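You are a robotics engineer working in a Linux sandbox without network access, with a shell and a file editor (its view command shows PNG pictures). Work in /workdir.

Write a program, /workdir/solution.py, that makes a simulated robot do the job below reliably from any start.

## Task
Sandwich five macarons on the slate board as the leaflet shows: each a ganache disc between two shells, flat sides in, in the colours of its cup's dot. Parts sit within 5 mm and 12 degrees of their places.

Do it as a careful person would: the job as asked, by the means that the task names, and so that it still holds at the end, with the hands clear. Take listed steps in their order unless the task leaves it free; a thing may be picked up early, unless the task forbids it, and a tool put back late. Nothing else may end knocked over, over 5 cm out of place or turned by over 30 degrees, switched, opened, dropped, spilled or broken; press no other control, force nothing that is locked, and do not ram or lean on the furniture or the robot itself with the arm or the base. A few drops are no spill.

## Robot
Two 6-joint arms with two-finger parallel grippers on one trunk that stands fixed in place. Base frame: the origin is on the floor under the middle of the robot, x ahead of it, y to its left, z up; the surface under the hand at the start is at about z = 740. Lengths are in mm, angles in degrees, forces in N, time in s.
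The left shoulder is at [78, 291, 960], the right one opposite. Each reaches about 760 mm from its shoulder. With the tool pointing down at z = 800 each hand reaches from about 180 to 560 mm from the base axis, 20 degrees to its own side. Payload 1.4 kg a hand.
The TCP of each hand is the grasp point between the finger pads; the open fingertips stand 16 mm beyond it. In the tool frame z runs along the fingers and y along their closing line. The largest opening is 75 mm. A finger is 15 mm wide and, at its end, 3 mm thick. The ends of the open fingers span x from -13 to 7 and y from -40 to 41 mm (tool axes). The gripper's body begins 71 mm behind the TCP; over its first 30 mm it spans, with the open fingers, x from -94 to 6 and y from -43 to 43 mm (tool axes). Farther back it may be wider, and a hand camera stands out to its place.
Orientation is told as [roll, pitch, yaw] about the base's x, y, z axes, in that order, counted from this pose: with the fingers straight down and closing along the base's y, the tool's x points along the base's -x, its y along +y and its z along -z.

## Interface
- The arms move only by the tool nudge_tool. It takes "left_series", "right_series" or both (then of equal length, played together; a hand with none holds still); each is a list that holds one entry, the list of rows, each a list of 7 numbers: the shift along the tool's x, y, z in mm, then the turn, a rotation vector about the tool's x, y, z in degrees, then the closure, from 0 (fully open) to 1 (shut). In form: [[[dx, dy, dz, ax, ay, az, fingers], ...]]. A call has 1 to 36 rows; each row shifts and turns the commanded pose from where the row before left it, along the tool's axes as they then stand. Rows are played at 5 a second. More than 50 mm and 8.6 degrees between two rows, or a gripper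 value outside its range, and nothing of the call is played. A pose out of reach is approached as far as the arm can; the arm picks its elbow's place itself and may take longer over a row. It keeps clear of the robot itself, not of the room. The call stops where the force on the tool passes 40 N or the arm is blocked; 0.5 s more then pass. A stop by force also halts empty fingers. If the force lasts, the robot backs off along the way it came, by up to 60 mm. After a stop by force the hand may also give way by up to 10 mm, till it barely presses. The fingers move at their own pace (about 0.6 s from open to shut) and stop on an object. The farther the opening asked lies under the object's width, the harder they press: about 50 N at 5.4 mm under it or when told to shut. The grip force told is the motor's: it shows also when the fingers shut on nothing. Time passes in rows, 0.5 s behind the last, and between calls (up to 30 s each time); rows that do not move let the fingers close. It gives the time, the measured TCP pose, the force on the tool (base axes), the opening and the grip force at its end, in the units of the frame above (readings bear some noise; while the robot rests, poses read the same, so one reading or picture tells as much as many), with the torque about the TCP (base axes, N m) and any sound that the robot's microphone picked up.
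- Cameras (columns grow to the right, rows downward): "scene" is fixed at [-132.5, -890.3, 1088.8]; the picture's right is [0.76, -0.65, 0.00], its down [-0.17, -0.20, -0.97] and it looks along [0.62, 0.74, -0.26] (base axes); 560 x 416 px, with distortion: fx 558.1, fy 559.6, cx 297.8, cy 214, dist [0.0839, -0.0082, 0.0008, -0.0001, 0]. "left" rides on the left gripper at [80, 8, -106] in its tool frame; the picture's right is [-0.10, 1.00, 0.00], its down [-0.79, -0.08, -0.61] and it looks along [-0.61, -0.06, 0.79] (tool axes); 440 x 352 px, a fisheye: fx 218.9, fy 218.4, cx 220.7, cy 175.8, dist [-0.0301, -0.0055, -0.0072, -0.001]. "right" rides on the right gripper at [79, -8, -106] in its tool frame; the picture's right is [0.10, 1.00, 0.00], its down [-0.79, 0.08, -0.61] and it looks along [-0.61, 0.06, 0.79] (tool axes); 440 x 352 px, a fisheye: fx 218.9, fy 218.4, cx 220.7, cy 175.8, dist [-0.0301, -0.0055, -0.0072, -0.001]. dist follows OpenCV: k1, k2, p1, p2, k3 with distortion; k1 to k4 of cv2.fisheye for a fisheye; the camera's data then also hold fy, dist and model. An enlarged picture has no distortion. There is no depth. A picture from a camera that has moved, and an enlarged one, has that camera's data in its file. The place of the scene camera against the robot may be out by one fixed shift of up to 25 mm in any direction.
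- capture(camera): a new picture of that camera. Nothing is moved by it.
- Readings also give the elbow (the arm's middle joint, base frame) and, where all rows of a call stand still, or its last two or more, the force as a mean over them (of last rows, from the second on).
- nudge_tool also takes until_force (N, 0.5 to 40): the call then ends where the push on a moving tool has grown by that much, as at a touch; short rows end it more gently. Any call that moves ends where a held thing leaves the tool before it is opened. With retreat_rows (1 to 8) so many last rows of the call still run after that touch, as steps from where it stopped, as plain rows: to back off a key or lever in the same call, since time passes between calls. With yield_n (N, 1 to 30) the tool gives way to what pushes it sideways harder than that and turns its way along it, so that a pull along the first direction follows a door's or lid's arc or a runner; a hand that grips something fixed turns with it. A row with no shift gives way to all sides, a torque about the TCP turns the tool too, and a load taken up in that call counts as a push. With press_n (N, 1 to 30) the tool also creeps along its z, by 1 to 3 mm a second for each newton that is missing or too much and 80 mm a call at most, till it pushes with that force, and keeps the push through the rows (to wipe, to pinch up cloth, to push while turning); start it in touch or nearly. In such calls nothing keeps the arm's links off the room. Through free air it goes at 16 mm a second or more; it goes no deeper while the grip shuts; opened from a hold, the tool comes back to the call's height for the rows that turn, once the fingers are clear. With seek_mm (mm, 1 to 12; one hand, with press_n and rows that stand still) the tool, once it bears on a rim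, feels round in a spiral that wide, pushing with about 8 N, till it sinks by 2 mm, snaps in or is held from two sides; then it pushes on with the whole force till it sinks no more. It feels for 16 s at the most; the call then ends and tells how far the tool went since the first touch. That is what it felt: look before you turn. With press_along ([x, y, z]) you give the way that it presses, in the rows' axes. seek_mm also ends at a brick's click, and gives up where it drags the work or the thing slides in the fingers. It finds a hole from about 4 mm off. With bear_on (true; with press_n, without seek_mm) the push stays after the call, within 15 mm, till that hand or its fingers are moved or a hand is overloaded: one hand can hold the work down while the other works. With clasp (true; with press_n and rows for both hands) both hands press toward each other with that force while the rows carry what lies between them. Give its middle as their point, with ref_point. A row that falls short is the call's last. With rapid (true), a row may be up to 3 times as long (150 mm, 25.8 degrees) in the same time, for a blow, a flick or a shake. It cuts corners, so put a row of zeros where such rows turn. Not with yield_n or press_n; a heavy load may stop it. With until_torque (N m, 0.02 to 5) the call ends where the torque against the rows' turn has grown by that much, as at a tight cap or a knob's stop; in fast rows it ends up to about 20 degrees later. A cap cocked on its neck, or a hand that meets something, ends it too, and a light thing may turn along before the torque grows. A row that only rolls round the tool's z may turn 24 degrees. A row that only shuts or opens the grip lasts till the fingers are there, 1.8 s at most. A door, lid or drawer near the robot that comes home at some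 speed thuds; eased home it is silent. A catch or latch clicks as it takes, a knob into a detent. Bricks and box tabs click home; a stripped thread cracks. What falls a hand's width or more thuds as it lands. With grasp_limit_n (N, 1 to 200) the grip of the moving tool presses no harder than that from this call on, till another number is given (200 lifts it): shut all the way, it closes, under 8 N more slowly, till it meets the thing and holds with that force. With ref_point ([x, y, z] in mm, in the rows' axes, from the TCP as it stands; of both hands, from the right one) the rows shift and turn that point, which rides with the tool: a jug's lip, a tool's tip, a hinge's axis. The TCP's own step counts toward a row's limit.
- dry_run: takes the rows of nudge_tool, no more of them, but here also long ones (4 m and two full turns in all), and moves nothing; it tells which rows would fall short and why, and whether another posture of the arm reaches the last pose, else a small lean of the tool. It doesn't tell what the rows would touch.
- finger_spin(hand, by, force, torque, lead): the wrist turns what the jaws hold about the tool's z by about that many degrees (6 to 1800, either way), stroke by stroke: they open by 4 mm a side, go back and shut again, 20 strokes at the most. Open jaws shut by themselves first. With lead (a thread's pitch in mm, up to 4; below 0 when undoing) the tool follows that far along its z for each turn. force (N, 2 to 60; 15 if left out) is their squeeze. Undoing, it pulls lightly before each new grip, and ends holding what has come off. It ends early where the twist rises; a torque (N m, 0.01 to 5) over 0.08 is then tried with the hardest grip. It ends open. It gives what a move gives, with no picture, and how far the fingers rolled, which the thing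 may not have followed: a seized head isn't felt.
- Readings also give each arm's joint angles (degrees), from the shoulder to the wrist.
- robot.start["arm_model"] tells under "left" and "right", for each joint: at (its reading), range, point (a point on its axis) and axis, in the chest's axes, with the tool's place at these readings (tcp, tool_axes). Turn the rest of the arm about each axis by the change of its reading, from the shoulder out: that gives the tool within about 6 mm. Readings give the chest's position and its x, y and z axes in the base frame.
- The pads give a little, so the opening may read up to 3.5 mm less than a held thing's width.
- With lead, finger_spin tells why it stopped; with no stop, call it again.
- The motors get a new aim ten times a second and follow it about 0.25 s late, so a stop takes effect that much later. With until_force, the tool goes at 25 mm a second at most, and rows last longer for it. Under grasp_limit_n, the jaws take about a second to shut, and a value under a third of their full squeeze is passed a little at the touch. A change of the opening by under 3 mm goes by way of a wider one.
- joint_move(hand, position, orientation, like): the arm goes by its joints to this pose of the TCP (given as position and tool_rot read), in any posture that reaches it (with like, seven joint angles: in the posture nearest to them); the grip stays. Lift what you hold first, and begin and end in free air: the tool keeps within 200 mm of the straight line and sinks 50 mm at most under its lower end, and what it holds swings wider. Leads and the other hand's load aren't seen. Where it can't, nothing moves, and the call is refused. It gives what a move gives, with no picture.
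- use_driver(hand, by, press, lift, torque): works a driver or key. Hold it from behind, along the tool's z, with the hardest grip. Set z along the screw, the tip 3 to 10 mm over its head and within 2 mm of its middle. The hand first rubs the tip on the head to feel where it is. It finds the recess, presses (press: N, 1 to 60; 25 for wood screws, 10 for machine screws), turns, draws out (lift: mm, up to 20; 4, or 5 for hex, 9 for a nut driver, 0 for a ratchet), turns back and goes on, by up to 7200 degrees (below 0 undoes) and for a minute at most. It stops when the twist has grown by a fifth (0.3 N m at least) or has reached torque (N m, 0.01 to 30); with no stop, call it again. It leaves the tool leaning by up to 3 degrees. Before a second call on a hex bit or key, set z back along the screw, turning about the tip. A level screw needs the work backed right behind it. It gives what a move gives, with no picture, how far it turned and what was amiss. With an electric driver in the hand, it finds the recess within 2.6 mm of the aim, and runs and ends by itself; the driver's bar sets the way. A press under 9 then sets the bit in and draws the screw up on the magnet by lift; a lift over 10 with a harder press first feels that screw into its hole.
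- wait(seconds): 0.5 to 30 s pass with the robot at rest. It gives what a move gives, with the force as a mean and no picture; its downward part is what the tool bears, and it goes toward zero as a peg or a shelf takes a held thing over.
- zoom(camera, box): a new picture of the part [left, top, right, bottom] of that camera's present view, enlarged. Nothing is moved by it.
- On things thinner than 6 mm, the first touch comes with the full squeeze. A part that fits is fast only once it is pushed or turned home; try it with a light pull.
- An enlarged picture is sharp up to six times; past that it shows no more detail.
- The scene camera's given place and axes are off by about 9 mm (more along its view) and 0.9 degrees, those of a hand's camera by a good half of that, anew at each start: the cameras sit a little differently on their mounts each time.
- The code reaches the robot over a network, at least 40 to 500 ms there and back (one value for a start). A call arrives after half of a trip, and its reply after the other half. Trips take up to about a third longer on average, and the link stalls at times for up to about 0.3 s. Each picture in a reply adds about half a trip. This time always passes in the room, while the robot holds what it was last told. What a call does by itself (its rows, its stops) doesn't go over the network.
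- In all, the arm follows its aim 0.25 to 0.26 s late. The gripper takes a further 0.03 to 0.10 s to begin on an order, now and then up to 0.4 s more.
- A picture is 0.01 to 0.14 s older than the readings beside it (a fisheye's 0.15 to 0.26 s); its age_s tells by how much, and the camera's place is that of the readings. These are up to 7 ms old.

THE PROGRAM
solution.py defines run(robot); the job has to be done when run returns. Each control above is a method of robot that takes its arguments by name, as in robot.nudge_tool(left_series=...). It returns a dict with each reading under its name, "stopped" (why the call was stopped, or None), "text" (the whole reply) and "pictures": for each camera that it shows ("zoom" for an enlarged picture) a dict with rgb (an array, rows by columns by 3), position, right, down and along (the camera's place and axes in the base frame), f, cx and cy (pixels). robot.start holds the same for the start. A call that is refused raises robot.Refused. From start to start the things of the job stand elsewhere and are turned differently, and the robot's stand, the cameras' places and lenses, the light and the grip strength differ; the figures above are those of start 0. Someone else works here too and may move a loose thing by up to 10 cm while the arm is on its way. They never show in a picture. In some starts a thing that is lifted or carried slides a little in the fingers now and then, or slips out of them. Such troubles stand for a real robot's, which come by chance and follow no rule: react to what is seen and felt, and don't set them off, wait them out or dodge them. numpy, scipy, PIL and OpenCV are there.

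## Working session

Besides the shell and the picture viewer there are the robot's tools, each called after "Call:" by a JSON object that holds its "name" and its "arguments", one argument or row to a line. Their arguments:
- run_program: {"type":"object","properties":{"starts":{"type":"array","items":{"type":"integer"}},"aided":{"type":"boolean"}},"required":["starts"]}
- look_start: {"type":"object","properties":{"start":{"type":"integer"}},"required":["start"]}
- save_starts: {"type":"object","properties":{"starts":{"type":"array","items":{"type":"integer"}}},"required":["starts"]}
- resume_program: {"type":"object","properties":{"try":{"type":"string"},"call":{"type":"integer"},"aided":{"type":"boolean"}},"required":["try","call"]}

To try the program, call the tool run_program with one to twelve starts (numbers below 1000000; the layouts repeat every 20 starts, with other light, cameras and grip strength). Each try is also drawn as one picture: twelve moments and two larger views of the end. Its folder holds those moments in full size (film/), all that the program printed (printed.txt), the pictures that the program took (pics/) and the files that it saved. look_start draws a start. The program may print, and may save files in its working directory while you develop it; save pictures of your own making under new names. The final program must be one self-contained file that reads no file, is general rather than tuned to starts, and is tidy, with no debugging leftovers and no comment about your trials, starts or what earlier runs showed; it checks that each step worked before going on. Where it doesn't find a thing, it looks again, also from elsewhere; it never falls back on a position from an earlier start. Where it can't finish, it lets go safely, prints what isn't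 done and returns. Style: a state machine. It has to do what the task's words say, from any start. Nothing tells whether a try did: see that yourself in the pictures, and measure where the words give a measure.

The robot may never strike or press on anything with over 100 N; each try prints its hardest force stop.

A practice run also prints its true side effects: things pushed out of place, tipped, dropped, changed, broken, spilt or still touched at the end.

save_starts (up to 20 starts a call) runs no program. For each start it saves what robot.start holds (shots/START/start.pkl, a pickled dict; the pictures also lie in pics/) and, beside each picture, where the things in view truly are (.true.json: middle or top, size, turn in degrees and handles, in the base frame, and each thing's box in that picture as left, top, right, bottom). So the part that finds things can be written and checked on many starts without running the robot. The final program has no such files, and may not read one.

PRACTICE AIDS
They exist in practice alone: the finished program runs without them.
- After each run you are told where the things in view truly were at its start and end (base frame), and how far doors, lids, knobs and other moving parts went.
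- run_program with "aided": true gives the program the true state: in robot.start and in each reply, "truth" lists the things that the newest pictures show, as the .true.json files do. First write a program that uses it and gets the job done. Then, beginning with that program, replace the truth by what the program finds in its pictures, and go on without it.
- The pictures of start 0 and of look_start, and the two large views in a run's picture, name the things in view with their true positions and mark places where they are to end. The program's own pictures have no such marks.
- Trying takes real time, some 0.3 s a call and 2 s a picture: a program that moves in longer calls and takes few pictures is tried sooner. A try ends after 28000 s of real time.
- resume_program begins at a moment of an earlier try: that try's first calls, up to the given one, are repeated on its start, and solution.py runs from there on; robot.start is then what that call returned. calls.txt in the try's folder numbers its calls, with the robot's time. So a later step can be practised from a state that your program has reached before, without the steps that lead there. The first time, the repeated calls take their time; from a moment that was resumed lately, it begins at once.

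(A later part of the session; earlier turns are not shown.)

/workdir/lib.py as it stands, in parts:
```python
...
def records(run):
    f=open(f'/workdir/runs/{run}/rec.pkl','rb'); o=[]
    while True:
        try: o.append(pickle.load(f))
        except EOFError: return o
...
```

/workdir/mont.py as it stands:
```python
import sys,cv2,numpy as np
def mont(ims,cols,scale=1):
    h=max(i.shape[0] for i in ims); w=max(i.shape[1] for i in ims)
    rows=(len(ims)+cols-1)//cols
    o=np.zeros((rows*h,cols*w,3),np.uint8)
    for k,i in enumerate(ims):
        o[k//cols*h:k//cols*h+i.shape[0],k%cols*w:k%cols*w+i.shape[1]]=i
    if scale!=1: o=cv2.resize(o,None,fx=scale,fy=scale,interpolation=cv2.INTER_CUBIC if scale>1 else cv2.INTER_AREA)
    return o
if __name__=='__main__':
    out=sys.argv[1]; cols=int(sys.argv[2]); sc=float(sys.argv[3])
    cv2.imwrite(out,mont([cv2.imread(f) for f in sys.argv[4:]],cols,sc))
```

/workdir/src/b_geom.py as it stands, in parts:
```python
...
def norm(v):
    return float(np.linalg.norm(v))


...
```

```bash
cd /workdir && cat > t83.py <<'EOF'
# displacement of parts between the last look before release and the check
import sys,re,glob,numpy as np
np.set_printoptions(precision=1,suppress=True)
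def nums(s): return np.array([float(x) for x in re.findall(r'-?\d+\.?\d*',s)])
rows=[]
for f in sum((sorted(glob.glob(f'runs/{p}*/log.txt')) for p in sys.argv[1:]),[]):
    L=open(f).read().splitlines(); rest=None
    for i,l in enumerate(L):
        if l.startswith('=='): st=l.split()
        if l.startswith(' move'): hand=l.split()[1]; F=nums(l.split(' F ')[1].split(']')[0])
        if l.startswith('   to'): to=nums(l)
        if l.startswith('  rests') and 'array' in l: rest=(nums(l.split('array')[1])[:4],F,to,i)
        if l.startswith('== CHOOSE'): rest=None
        if l.startswith('  check') and rest is not None and 'array' in l:
            c=nums(l.split('array')[1])[:4]; d=c[:3]-rest[0][:3]
            if abs(c[2])<4:
                yaw=np.radians(rest[2][3]); a=d[0]*np.cos(yaw)+d[1]*np.sin(yaw); s=-d[0]*np.sin(yaw)+d[1]*np.cos(yaw)
                rows.append((f.split('/')[1],st[2],st[3],hand,a,s,d[2],rest[1],rest[2][4],rest[0][2],rest[0][3],to[5:],rest[3]))
for k in('lower','ganache','upper'):
    R=[r for r in rows if r[2]==k]; D=np.array([r[4:6] for r in R]); n=np.linalg.norm(D,axis=1)
    print(k,len(R),'mean',D.mean(0),'sd',D.std(0),'>2:',(n>2).sum(),'>3:',(n>3).sum())
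    for c in sorted({r[1] for r in R}): print('   ',c,'%.2f'%np.mean([np.hypot(r[4],r[5]) for r in R if r[1]==c]),end='')
    print()
for r in rows:
    if np.hypot(r[4],r[5])>2.5: print(r[0],r[1],r[2],r[3],'ahead %.1f side %.1f dz %.0f'%r[4:7],'F',r[7],'pitch',r[8],'z',r[9],'tilt',r[10],'risemiss',r[11],r[12])
EOF
python3 t83.py 028 032
```

```text
lower 94 mean [ 0.1 -0.1] sd [0.3 0.4] >2: 0 >3: 0
    blue 0.52    brown 0.11    green 0.36    purple 0.13    yellow 0.20
ganache 92 mean [0.  0.1] sd [0.4 0.4] >2: 2 >3: 0
    caramel 0.17    chocolate 0.34    mango 0.30    raspberry 0.06    vanilla 0.28
upper 97 mean [-0.   0.1] sd [0.4 0.7] >2: 3 >3: 2
    blue 0.31    brown 0.25    green 0.29    purple 0.56    yellow 0.25
028_start203 chocolate ganache r ahead -2.1 side 1.9 dz 1 F [-1.6 -0.7  7.3] pitch 15.0 z -0.4 tilt 0.0 risemiss [0.3 0.  0. ] 590
032_start222 green upper l ahead 0.1 side 2.8 dz 0 F [ 1.7 -1.6  2.7] pitch 25.0 z 0.4 tilt 0.0 risemiss [ 0.  -0.2 -0.5] 1075
032_start228 purple upper l ahead -1.0 side 4.1 dz 0 F [ 2.9 -3.   1.9] pitch 15.0 z 0.4 tilt 0.0 risemiss [ 0.3  1.4 -1.5] 1354
032_start228 purple upper r ahead -0.2 side 3.6 dz -1 F [-2.7 -0.8  3.9] pitch 15.0 z 1.4 tilt 1.0 risemiss [0.6 0.7 1.6] 1843
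```

```bash
cd /workdir && sed -n '1333,1364p;1796,1853p' runs/032_start228/log.txt | grep -v "^ pic\|board" | cut -c1-170; echo; sed -n '1058,1085p' runs/032_start222/log.txt | grep -v "^ pic\|board" | cut -c1-170
```

```text
== AIM purple upper shell
  obs [] 6 drift [ 1.4 -0.2  0.8] z [-1.6 -3.1  2.5 -0.1  0.4 -0.5]
  below [2.8 0.8 0.2] ('TRUE', (array([ 2.2, -0.4, -0.4]), 0))
  held [-4.9  0.  -4.1] miss [-1.1 -0.4  2.1] 0.73 1.00 0
== CLOSE_IN purple upper shell
 move l 3 {} t 642.6 F [0.2, 0.1, 1.0] w 39.6 13.1  
   to [ 328.4 -138.9  782.7] -59 15 miss [ 0.2 -0.7 -0.4]
  obs [] 7 drift [ 1.3  1.5 -0.2] z [-0.9  2.4  3.7 -0.9 -0.1 -0.3  0. ]
  held [-4.9 -0.2 -3.7] miss [-1.5 -0.1  2.1] 0.73 0.98 0
== SET_DOWN purple upper shell
 move l 2 {'until_force': 12} t 643.9 F [-1.7, 2.9, 1.2] w 39.6 13.3  
   to [ 327.9 -138.9  776.9] -59 15 miss [ 0.3 -0.7 -0.4]
 move l 2 {'until_force': 12} t 644.9 F [2.9, -3.0, 1.9] w 39.6 12.8  
   to [ 327.9 -138.9  773.9] -59 15 miss [0.5 0.1 0.2]
  obs [] 7 drift [ 0.   0.4 -0.6] z [-0.5  0.3 -0.4 -0.3  0.2  0.1 -0.2]
  held [-5.2 -0.2 -3.4] miss [-0.8 -0.2  1.2] 0.75 1.00 0
  rests [-1.2 -0.2  0.7] by grip [-1.2 -0.2  0.7] ('TRUE', (array([-0.8, -1.4,  0.4]), 0))
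== RELEASE purple upper shell
 move l 2 {'grasp_limit_n': 10} t 646.1 F [0.5, -0.2, -0.2] w 50.8 0.1  
 move l 4 {} t 647.5 F [0.1, -0.2, -1.1] w 50.8 0.1  
   to [ 326.4 -140.7  805. ] -58 15 miss [ 0.3  1.4 -1.5]
== CHECK purple upper shell
  obs ['puru -1.0'] 8 drift [-0.2 -0.3 -0.3] z [ 1.1 -1.   2.9  3.1  0.4  0.9 -0.6  1.8]
  check [2.5 2.  0.2] -1.0 ('TRUE', (array([2.2, 1.6, 0.4]), 0))
  plan purple upper shell right 15.0 None 0.0
== APPROACH purple upper shell
 move r 2 {} t 844.2 F [0.7, -0.3, 0.9] w 54.0 0.1  
   to [ 325.3 -142.7  805. ] 31 15 miss [-0.1 -0.2 -0.5]
  obs ['puru -0.9'] 7 drift [-1.  -0.3  0.1] z [ 1.   1.6 -0.9  0.9  0.4  0.6 -0.3]
  side 0.16771534355477158
 move r 3 {} t 845.8 F [-0.3, 0.1, 1.3] w 54.0 0.0  
   to [ 325.  -142.7  787.9] 31 15 miss [-0.1  0.6  0.7]
  obs ['puru 0.2'] 9 drift [-0.  -0.7 -0. ] z [ 0.2 -0.6 -1.9  1.2  0.3  0.5  0.4 -0.3  0.6]
== GRASP purple upper shell
 move r 3 {'until_force': 12} t 847.2 F [-0.4, -0.5, 1.0] w 54.0 0.1  
   to [ 324.8 -142.7  777.5] 31 15 miss [ 1.   0.9 -0.1]
 move r 2 {'until_force': 12} t 848.2 F [-0.4, 0.3, 0.8] w 54.0 0.1  
   to [ 324.8 -142.7  774.5] 31 15 miss [-0.2 -0.2  0.1]
 move r 2 {'until_force': 12} t 849.2 F [-1.5, -0.9, 0.1] w 54.0 0.0  
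   to [ 324.8 -142.7  773.5] 31 15 miss [ 0.3  0.7 -0.8]
 move r 2 {'grasp_limit_n': 10} t 851.0 F [-0.6, -0.6, 0.3] w 40.0 14.2  
 move r 4 {} t 852.4 F [0.7, -0.5, -1.1] w 40.0 14.5  
   to [ 324.8 -141.7  805. ] 31 15 miss [-0.1 -1.1  0.3]
== CARRY purple upper shell
 move r 2 {} t 853.5 F [0.8, 1.3, -1.1] w 40.0 13.8  
   to [ 326.5 -145.4  805. ] 30 15 miss [0.3 0.3 0.4]
== AIM purple upper shell
  obs [] 9 drift [-0.5  0.1 -0.4] z [ 2.3  1.8 -0.8  1.6  0.6  0.7  0.7 -0.6  0.2]
  below [-1.8  3.4  0.3] ('TRUE', (array([-1.8,  3.6, -0.4]), 0))
  held [-4.5 -0.  -4.2] miss [-3.3  0.1  1.2] 0.70 0.95 0
== CLOSE_IN purple upper shell
 move r 4 {} t 855.3 F [0.5, 0.1, 1.3] w 40.0 14.6  
   to [ 324.8 -146.5  781.4] 30 15 miss [-0.  -0.1 -0.3]
  obs [] 8 drift [-0.8  1.2  0.1] z [-0.9 -1.6  0.9  0.4  0.6  0.6  0.1 -0.2]
  held [-6.8  0.  -4.7] miss [-1.6 -0.   2.3] 0.68 0.93 0
== SET_DOWN purple upper shell
 move r 2 {'until_force': 12} t 856.6 F [0.0, 0.0, 1.2] w 40.0 13.5  
   to [ 324.6 -146.6  775.7] 30 15 miss [-0.1 -0.2 -0.5]
 move r 2 {'until_force': 12} t 857.6 F [-2.7, -0.8, 3.9] w 40.0 13.7  
   to [ 324.6 -146.6  772.7] 30 15 miss [-0.1  0.6  0.3]
  obs [] 8 drift [-0.1  1.   0.1] z [ 1.9 -1.9  1.1  0.3  0.5  0.4 -0.1 -0.1]
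  held [-7.1 -0.1 -4.2] miss [-0.3  0.3  0.7] 0.66 0.90 0
  rests [-0.1  0.3  1.2] by grip [0.  0.3 1.1] ('TRUE', (array([-0.8, -0.4,  1.4]), 1))
== RELEASE purple upper shell
 move r 2 {'grasp_limit_n': 10} t 859.1 F [-1.3, -0.1, 0.4] w 50.8 0.0  
 move r 4 {} t 860.7 F [0.0, -0.7, -1.5] w 50.8 0.0  
   to [ 326.  -146.7  805. ] 30 15 miss [0.6 0.7 1.6]
== CHECK purple upper shell
  obs ['puru 0.2'] 9 drift [ 0.8  1.  -0.6] z [-0.5  2.  -0.4  1.2  0.6  0.7  0.8  0.5  0.7]
  check [-1.9  3.  -0.1] -0.4273694478762089 ('TRUE', (array([-2.8,  2.6,  0.4]), 2))

  below [ 1.8  2.1 -0. ] ('TRUE', (array([ 2.1,  3.3, -0.4]), 0))
  held [-2.4 -0.  -3.1] miss [-1.1 -0.3  1.2] 0.70 0.91 0
== CLOSE_IN green upper shell
 move l 3 {} t 602.5 F [0.2, 0.0, -0.6] w 38.9 11.7  
   to [478.3 -79.8 783.5] -42 25 miss [ 0.4 -0.8  0.7]
  obs [] 8 drift [-0.6  0.1  0. ] z [ 3.2  1.9 -0.7 -0.6 -0.3 -0.2 -0.1  1.4]
  held [-2.8 -0.3 -3.2] miss [-0.4 -0.1  0.4] 0.68 0.88 0
== SET_DOWN green upper shell
 move l 3 {'until_force': 12} t 604.1 F [0.3, -0.5, 1.0] w 38.9 11.9  
   to [478.7 -80.5 777.2] -42 25 miss [-0.4  0.5  0.1]
 move l 3 {'until_force': 12} t 605.4 F [1.7, -1.6, 2.7] w 38.9 12.4  
   to [478.7 -80.5 774.2] -42 25 miss [ 0.2  1.2 -0.6]
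  obs [] 10 drift [ 0.1 -0.2  0.1] z [ 3.3  3.3  1.7 -0.3 -0.2  0.2 -0.1  0.1  0.8  0.2]
  held [-2.7 -0.3 -3.5] miss [-0.7  0.   1.2] 0.71 0.95 0
  rests [0.6 0.6 0.2] by grip [0.6 0.6 0.2] ('TRUE', (array([1.1, 1.3, 0.4]), 0))
== RELEASE green upper shell
 move l 2 {'grasp_limit_n': 10} t 606.8 F [0.3, -0.4, 0.5] w 50.8 0.0  
 move l 4 {} t 608.3 F [-0.7, 1.0, -0.9] w 50.8 0.0  
   to [478.6 -79.6 805. ] -42 25 miss [ 0.  -0.2 -0.5]
== CHECK green upper shell
  obs ['greu -1.0'] 10 drift [-0.4  0.5 -1.2] z [ 0.9  0.   3.7  2.9  0.4 -1.9  0.6  0.4 -0.1 -0.3]
  check [3.6 1.6 0.2] -1.0 ('TRUE', (array([3.1, 3.3, 0.4]), 0))
```

```bash
cd /workdir && for r in 220 222 228 226 227; do echo "--- $r"; awk '/^== /{p=($2=="TURN_OVER")} p&&/^== /{print} p&&/until_force|grasp_limit/{print; getline; if ($1=="to") print}' runs/032_start$r/log.txt | cut -c1-200; done; cat x_flip.py
```

```text
--- 220
== TURN_OVER yellow upper shell
--- 222
== TURN_OVER brown upper shell
 move l 4 {'until_force': 12} t 494.2 F [-1.7, 1.7, -0.1] w 39.6 9.0  
   to [307.3 145.1 761.5] -49 -35 miss [-0.4 -0.   0. ]
 move l 10 {'until_force': 12} t 497.1 F [-5.4, 4.2, 7.6] w 38.9 6.3  
   to [333.7 115.1 747. ] -49 -35 miss [ 2.1 -1.8 -1.5]
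 move l 2 {'grasp_limit_n': 10} t 498.4 F [4.4, -3.7, 6.6] w 53.8 0.0  
== TURN_OVER brown upper shell
 move l 4 {'until_force': 12} t 940.2 F [-0.8, -0.7, 0.7] w 39.6 13.0  
   to [316.1 199.5 762.7] -21 -35 miss [ 0.9  0.2 -0. ]
 move l 9 {'until_force': 12} t 942.9 F [-3.6, 1.4, 3.5] w 39.6 12.7  
   to [353.3 184.9 748.2] -21 -35 miss [-9.   3.4  9.9]
 move l 2 {'grasp_limit_n': 10} t 943.9 F [-2.7, 0.8, 0.9] w 53.8 0.1  
== TURN_OVER brown upper shell
 move l 4 {'until_force': 12} t 993.3 F [-0.5, 0.7, 0.9] w 38.9 12.3  
   to [315.8 199.6 763.3] -21 -35 miss [-0.7 -0.   0.1]
 move l 10 {'until_force': 12} t 996.3 F [-3.5, 1.9, 3.9] w 38.9 11.7  
   to [353.1 185.  748.8] -21 -35 miss [-10.    4.2  12.7]
 move l 2 {'grasp_limit_n': 10} t 997.6 F [-1.2, 1.0, 0.1] w 54.1 0.0  
== TURN_OVER brown upper shell
 move l 4 {'until_force': 12} t 1027.5 F [-1.7, 0.8, 0.3] w 39.3 8.1  
   to [315.5 199.7 764.1] -21 -35 miss [ 0.1  0.2 -0.1]
 move l 10 {'until_force': 12} t 1029.5 F [2.1, -1.1, 0.1] w 29.0 0.0 stopped in row 7 (left hand): the held thing left the tool; the commanded pose is now the measured one 
   to [352.7 185.1 749.6] -21 -35 miss [-19.9   8.5   7.1]
 move l 2 {'grasp_limit_n': 10} t 1030.8 F [-0.7, 0.1, -0.3] w 54.1 0.0  
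--- 228
== TURN_OVER yellow upper shell
--- 226
== TURN_OVER green upper shell
 move r 4 {'until_force': 12} t 641.9 F [-1.5, 1.7, 0.2] w 38.6 8.8  
   to [ 339.2 -487.2  762.3] -83 -35 miss [0.  0.4 0.7]
 move r 10 {'until_force': 12} t 644.3 F [1.6, -2.9, -0.6] w 38.6 9.2 stopped in row 8 (right hand): the force on the tool changed by as much as was asked; the commanded pose now lies on the row's lin
   to [ 344.2 -526.9  747.8] -83 -35 miss [-4.2 17.1  9.6]
 move r 2 {'grasp_limit_n': 10} t 645.5 F [2.3, -3.5, -1.2] w 53.6 0.0  
== TURN_OVER green upper shell
 move r 4 {'until_force': 12} t 811.4 F [-1.8, 2.1, 0.8] w 39.7 13.8  
   to [ 339.7 -491.2  764.6] -83 -35 miss [-0.2 -0.1 -0.1]
 move r 10 {'until_force': 12} t 814.0 F [2.3, -3.7, 1.3] w 40.0 9.6 stopped in row 9 (right hand): the force on the tool changed by as much as was asked; the commanded pose now lies on the row's line
   to [ 344.7 -530.9  750.1] -83 -35 miss [6.9 3.8 3. ]
 move r 2 {'grasp_limit_n': 10} t 815.2 F [-0.1, -0.9, 2.0] w 53.9 0.1  
--- 227
== TURN_OVER purple upper shell
 move r 4 {'until_force': 12} t 572.6 F [-1.3, 1.4, 0.2] w 39.0 7.6  
   to [ 408.2 -487.3  762.3] -108 -35 miss [ 1.1 -0.7  0.7]
 move r 10 {'until_force': 12} t 575.5 F [-0.3, 3.6, 6.3] w 38.9 6.7  
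   to [ 396.  -525.3  747.8] -108 -35 miss [ 2.2  9.7 12.5]
 move r 2 {'grasp_limit_n': 10} t 576.8 F [-0.8, 3.5, 3.1] w 53.9 0.1  
== TURN_OVER purple upper shell
 move r 4 {'until_force': 12} t 997.2 F [-1.2, 0.8, 0.5] w 40.0 7.2  
   to [ 407.7 -489.   767.2] -108 -35 miss [-0.2  0.3  0.2]
 move r 10 {'until_force': 12} t 1000.2 F [-1.8, 2.1, 2.3] w 40.0 6.9  
   to [ 395.4 -527.1  752.7] -108 -35 miss [2.1 3.5 4.5]
 move r 2 {'grasp_limit_n': 10} t 1001.5 F [-2.1, 2.8, 1.5] w 54.0 0.0  


# ---- experiment: turning a shell over (development only)
_VAR = [('press', 10, 4), ('ramp', 3, -9), ('ramp', 10, -15), ('press', 3, 2), ('press', 5, 4), ('ramp', 3, -15)]
def _true(part):
    T = min((t for t in TRUTH if t['name'].startswith(part.name + ' shell')), key=lambda t: gap(t['centre'], part.centre), default=None)
    return T and (np.array(T['centre']), T['tilt'])
def _choose(self):
    global GRIP_FORCE
    self.n = getattr(self, 'n', -1) + 1
    self.tries.clear(); self.planner.failed.clear()
    if self.n >= 26: return State.WIND_UP
    part = next(p for p in self.scene.parts if p.name == 'blue')
    self.m = getattr(self, 'm', -1) + (part.kind == 'lower')
    self.var = _VAR[self.m % 6] if part.kind == 'lower' else ('ramp', 10, -5)
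    GRIP_FORCE = self.var[1]
    self.take_turn(self.left)
    self.spot = np.array([self.scene.leaflet.centre[0] - 195, self.scene.board.centre[1] + 175, 745.0])
    self.transfer = Transfer(part, self.left, 45.0, self.spot, 0)
    return State.APPROACH
def _carry(self):
    hand, part = self.hand, self.part
    how, force, amount = self.var; p2 = -35
    yaw = self.planner.best_yaw(hand, part, self.spot + 18 * UP, float(p2))
    def stance(ahead, up):
        return Stance(at_height(self.spot, TABLE_Z + 20.5 + up) + ahead * heading(yaw) - attitude(yaw, p2) @ self.grip, yaw, p2)
    log = []
    def look(tag):
        hand.look(True); log.append((tag, _true(part), hand.opening, hand.support))
    look('up')
    hand.move([stance(-25, 0).at(HOVER_Z + 5)], pace=0.7)
    self.observe(close_up=False)
    hand.move([stance(-25, 12)], pace=0.4)
    self.observe(close_up=False)
    hand.ease_down(stance(-25, 0), (0,)); look('down')
    if how == 'ramp':
        hand.move([stance(15, amount)], pace=0.15, until_force=STOP_FORCE); look('drag')
    else:
        rot = hand.pose()[1]; step = np.r_[rot.T @ heading(yaw) * 2.5, 0, 0, 0]
        hand._play([np.zeros(6)] * 6 + [step] * 14, press_n=amount, press_along=[float(x) for x in rot.T @ -UP]); look('drag')
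    z = hand.pose()[0][2]
    hand.grip(54); self.grip = None; look('open')
    self.rise(); hand.move([Stance(at_height(self.spot, 830), bearing(self.spot - hand.chain.shoulder), 15)]); look('end')
    dbg('  TRIAL', part.kind, self.var, 'yaw', round(yaw), ' '.join('%s:%s' % (t, x and '%d' % x[1]) + '(w%.0f F%.0f)' % (w, f) for t, x, w, f in log), 'z %.0f' % z, 'end', log[-1][1] and (log[-1][1][0] - self.spot) @ turn(yaw * UP))
    if log[-1][1]:
        centre, tilt = log[-1][1]
        part.kind = 'lower' if tilt > 90 else 'upper'
        part.put_at(at_height(centre + self.shift, 745)); part.flat = FLAT_UP[part.kind]
    return State.CHOOSE
_grasp0 = Job.grasp
def _grasp(self):
    self.shift = self.part.centre - _true(self.part)[0]
    return _grasp0(self)
Job.choose, Job.carry, Job.grasp = _choose, _carry, _grasp
Scene.is_upside_down = lambda s, p: False
Scene.look_alike = lambda s, p: None
Job.report = lambda s: None
```

```bash
cd /workdir && cat > t84.py <<'EOF'
from lib import *
np.set_printoptions(precision=1)
run=sys.argv[1]; R=records(run); t0,t1=map(float,sys.argv[2:4])
for name,kw,r in R:
    if t0<=r.get('clock',-1)<=t1 and name=='nudge_tool':
        s='left' if 'left_series' in kw else 'right'
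        print(r['clock'],len(kw[s+'_series'][0]),np.array(r[s+'_position']),np.array(r[s+'_joint angles']),r[s+'_wrist_force'],r[s+'_ft_torque'],[k+': '+str(r[k]) for k in r if not k.startswith(('left_','right_','chest','clock','text','pictures','truth')) and r[k]])
print([ (j['range']) for j in R[0][2]['arm_model']['left']['joints']] if 'joints' in R[0][2]['arm_model']['left'] else R[0][2]['arm_model']['left'])
EOF
python3 t84.py 032_start222 934 950;python3 t84.py 032_start222 488 503; python3 t84.py 032_start227 566 581
```

```text
937.0 16 [323.5 193.6 820.8] [22.4 54.9  0.  77.1 83.  90.2 -2.2] [-1.4, -0.1, 0.8] [0.01, -0.02, 0.02] ["left joints allow a turn about the tool's z of: [120.0, -120.0]"]
938.4 3 [321.  194.  787.7] [22.6 59.2  0.  77.8 78.8 90.2 -2.1] [-0.6, 0.3, 1.4] [-0.04, 0.04, -0.01] ["left joints allow a turn about the tool's z of: [120.0, -120.0]"]
940.2 4 [324.  193.3 771.7] [22.5 61.1  0.  77.4 76.4 90.2 -2.2] [-0.8, -0.7, 0.7] [0.0, 0.05, 0.06] ["left joints allow a turn about the tool's z of: [120.0, -120.0]"]
942.9 9 [349.1 182.6 769.4] [22.5 72.3  0.  57.8 88.9 90.2 -2.3] [-3.6, 1.4, 3.5] [0.02, 0.04, 0.01] ["left joints allow a turn about the tool's z of: [110.0, -120.0]"]
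943.9 2 [356.4 180.2 760.9] [22.5 72.5  0.  57.5 86.5 90.2 -2.5] [-2.7, 0.8, 0.9] [0.02, 0.0, 0.07] ["left joints allow a turn about the tool's z of: [110.0, -120.0]"]
945.5 4 [371.3 175.9 797.4] [22.2 66.1  0.  58.  87.4 90.3 -2.5] [1.7, -1.6, -0.1] [-0.03, 0.0, 0.0] ["left joints allow a turn about the tool's z of: [120.0, -120.0]"]
948.0 9 [349.4 183.4 872.6] [ 22.5  13.2   0.  114.   42.4  90.8  -1.5] [1.4, -1.2, 0.3] [-0.01, 0.03, -0.05] ["left joints allow a turn about the tool's z of: [120.0, -120.0]"]
{'at': [9.51, 13.16, 0.0, 94.9, 71.45, 89.52, 9.17], 'range': [[-148.0, 173.0], [-88.0, 118.0], [0.0, 0.0], [2.0, 175.0], [-88.0, 88.0], [2.0, 178.0], [-118.0, 118.0]], 'point': [[60.0, 300.0, -40.9], [79.7, 296.7, 0.0], [79.7, 296.7, 0.0], [139.0, 286.7, 257.1], [387.1, 245.2, 238.2], [426.7, 238.6, 164.5], [388.0, 244.7, 128.9]], 'axis': [[0.0, 0.0, -1.0], [0.1653, 0.9862, 0.0], [0.0, 0.0, 0.0], [0.1653, 0.9862, 0.0], [0.1653, 0.9862, 0.0], [0.9862, -0.1653, 0.0085], [-0.007, 0.0097, 0.9999]], 'slides': [False, False, False, False, False, False, False], 'tcp': [344.9, 243.7, -2.4], 'tool_axes': [[-1.0, 0.006, -0.0071], [0.0061, 0.9999, -0.0096], [0.007, -0.0097, -0.9999]]}
490.8 20 [310.  132.9 822.3] [ 38.8  57.3   0.   71.9  85.3  96.3 -11.3] [1.5, -0.3, -0.1] [-0.01, 0.03, 0.03] ["left joints allow a turn about the tool's z of: [110.0, -130.0]"]
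492.3 3 [309.3 135.5 789. ] [ 38.7  61.1   0.   73.   80.7  96.6 -11.1] [0.4, -0.4, 0.6] [0.04, 0.05, 0.01] ["left joints allow a turn about the tool's z of: [110.0, -130.0]"]
494.2 4 [310.4 133.1 772.2] [ 38.8  63.7   0.   72.   79.   96.6 -10.7] [-1.7, 1.7, -0.1] [0.02, 0.1, -0.04] ["left joints allow a turn about the tool's z of: [110.0, -130.0]"]
497.1 10 [334.8 104.7 762. ] [39.5 75.7  0.  49.9 89.8 95.9 -9.5] [-5.4, 4.2, 7.6] [-0.36, -0.58, -0.02] ["left joints allow a turn about the tool's z of: [110.0, 0.0]"]
498.4 2 [335.1 104.8 762.3] [39.4 75.6  0.  50.  89.7 95.8 -9.6] [4.4, -3.7, 6.6] [-0.27, -0.23, 0.05] ["left joints allow a turn about the tool's z of: [110.0, 0.0]"]
500.1 5 [359.4  86.7 794.7] [ 39.3  69.3   0.   49.   87.9  95.7 -10.4] [1.8, -1.6, -0.7] [0.05, -0.02, -0.02] ["left joints allow a turn about the tool's z of: [110.0, 0.0]"]
502.6 9 [337.  108.6 871.3] [ 35.1  18.    0.  108.1  43.2  90.6  -1.4] [1.5, -1.9, -0.3] [0.03, -0.01, -0.01] ["left joints allow a turn about the tool's z of: [120.0, -120.0]"]
{'at': [9.51, 13.16, 0.0, 94.9, 71.45, 89.52, 9.17], 'range': [[-148.0, 173.0], [-88.0, 118.0], [0.0, 0.0], [2.0, 175.0], [-88.0, 88.0], [2.0, 178.0], [-118.0, 118.0]], 'point': [[60.0, 300.0, -40.9], [79.7, 296.7, 0.0], [79.7, 296.7, 0.0], [139.0, 286.7, 257.1], [387.1, 245.2, 238.2], [426.7, 238.6, 164.5], [388.0, 244.7, 128.9]], 'axis': [[0.0, 0.0, -1.0], [0.1653, 0.9862, 0.0], [0.0, 0.0, 0.0], [0.1653, 0.9862, 0.0], [0.1653, 0.9862, 0.0], [0.9862, -0.1653, 0.0085], [-0.007, 0.0097, 0.9999]], 'slides': [False, False, False, False, False, False, False], 'tcp': [344.9, 243.7, -2.4], 'tool_axes': [[-1.0, 0.006, -0.0071], [0.0061, 0.9999, -0.0096], [0.007, -0.0097, -0.9999]]}
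567.4 36 [ 395.7 -491.   827.3] [-45.7  55.2   0.   71.9  73.4  62.8  52.4] [-1.1, 1.4, -0.6] [-0.02, -0.01, 0.0] ["right joints allow a turn about the tool's z of: [60.0, -180.0]"]
568.9 4 [ 398.  -494.2  828.3] [-47.   55.9   0.   71.9  74.   60.2  57.4] [-0.9, 0.2, 0.4] [-0.02, 0.03, 0.04] ["right joints allow a turn about the tool's z of: [60.0, -180.0]"]
570.6 3 [ 399.8 -495.7  789.4] [-47.2  60.4   0.   72.9  68.1  59.6  57.7] [-1.3, 0.4, 0.8] [-0.02, 0.05, -0.01] ["right joints allow a turn about the tool's z of: [60.0, -180.0]"]
572.6 4 [ 401.6 -496.9  775.9] [-47.1  62.6   0.   72.   66.8  59.6  57.8] [-1.3, 1.4, 0.2] [0.03, -0.02, -0.01] ["right joints allow a turn about the tool's z of: [60.0, -180.0]"]
575.5 10 [ 390.7 -525.3  773.5] [-51.3  69.3   0.   61.3  75.2  58.5  53.5] [-0.3, 3.6, 6.3] [0.06, -0.06, 0.0] ["right joints allow a turn about the tool's z of: [60.0, -180.0]"]
576.8 2 [ 388.1 -529.2  767.2] [-51.4  69.5   0.   61.2  74.2  60.1  53.4] [-0.8, 3.5, 3.1] [-0.01, 0.04, -0.01] ["right joints allow a turn about the tool's z of: [60.0, -180.0]"]
578.5 5 [ 387.4 -530.5  814.7] [-51.4  63.    0.   62.1  78.8  60.5  53.1] [0.3, -1.2, -0.7] [-0.03, -0.02, 0.02] ["right joints allow a turn about the tool's z of: [60.0, -180.0]"]
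{'at': [19.67, 18.48, 0.0, 88.03, 73.19, 90.27, 19.08], 'range': [[-148.0, 173.0], [-88.0, 118.0], [0.0, 0.0], [2.0, 175.0], [-88.0, 88.0], [2.0, 178.0], [-118.0, 118.0]], 'point': [[60.0, 300.0, -40.9], [78.8, 293.2, 0.0], [78.8, 293.2, 0.0], [157.6, 265.1, 250.4], [394.9, 180.3, 238.3], [432.4, 166.9, 164.5], [395.4, 180.3, 129.0]], 'axis': [[0.0, 0.0, -1.0], [0.3366, 0.9416, 0.0], [0.0, 0.0, 0.0], [0.3366, 0.9416, 0.0], [0.3366, 0.9416, 0.0], [0.9416, -0.3366, 0.0052], [-0.0064, -0.0027, 1.0]], 'slides': [False, False, False, False, False, False, False], 'tcp': [352.3, 181.1, -2.3], 'tool_axes': [[-0.9999, 0.0103, -0.0064], [0.0103, 0.9999, 0.0027], [0.0064, 0.0027, -1.0]]}
```

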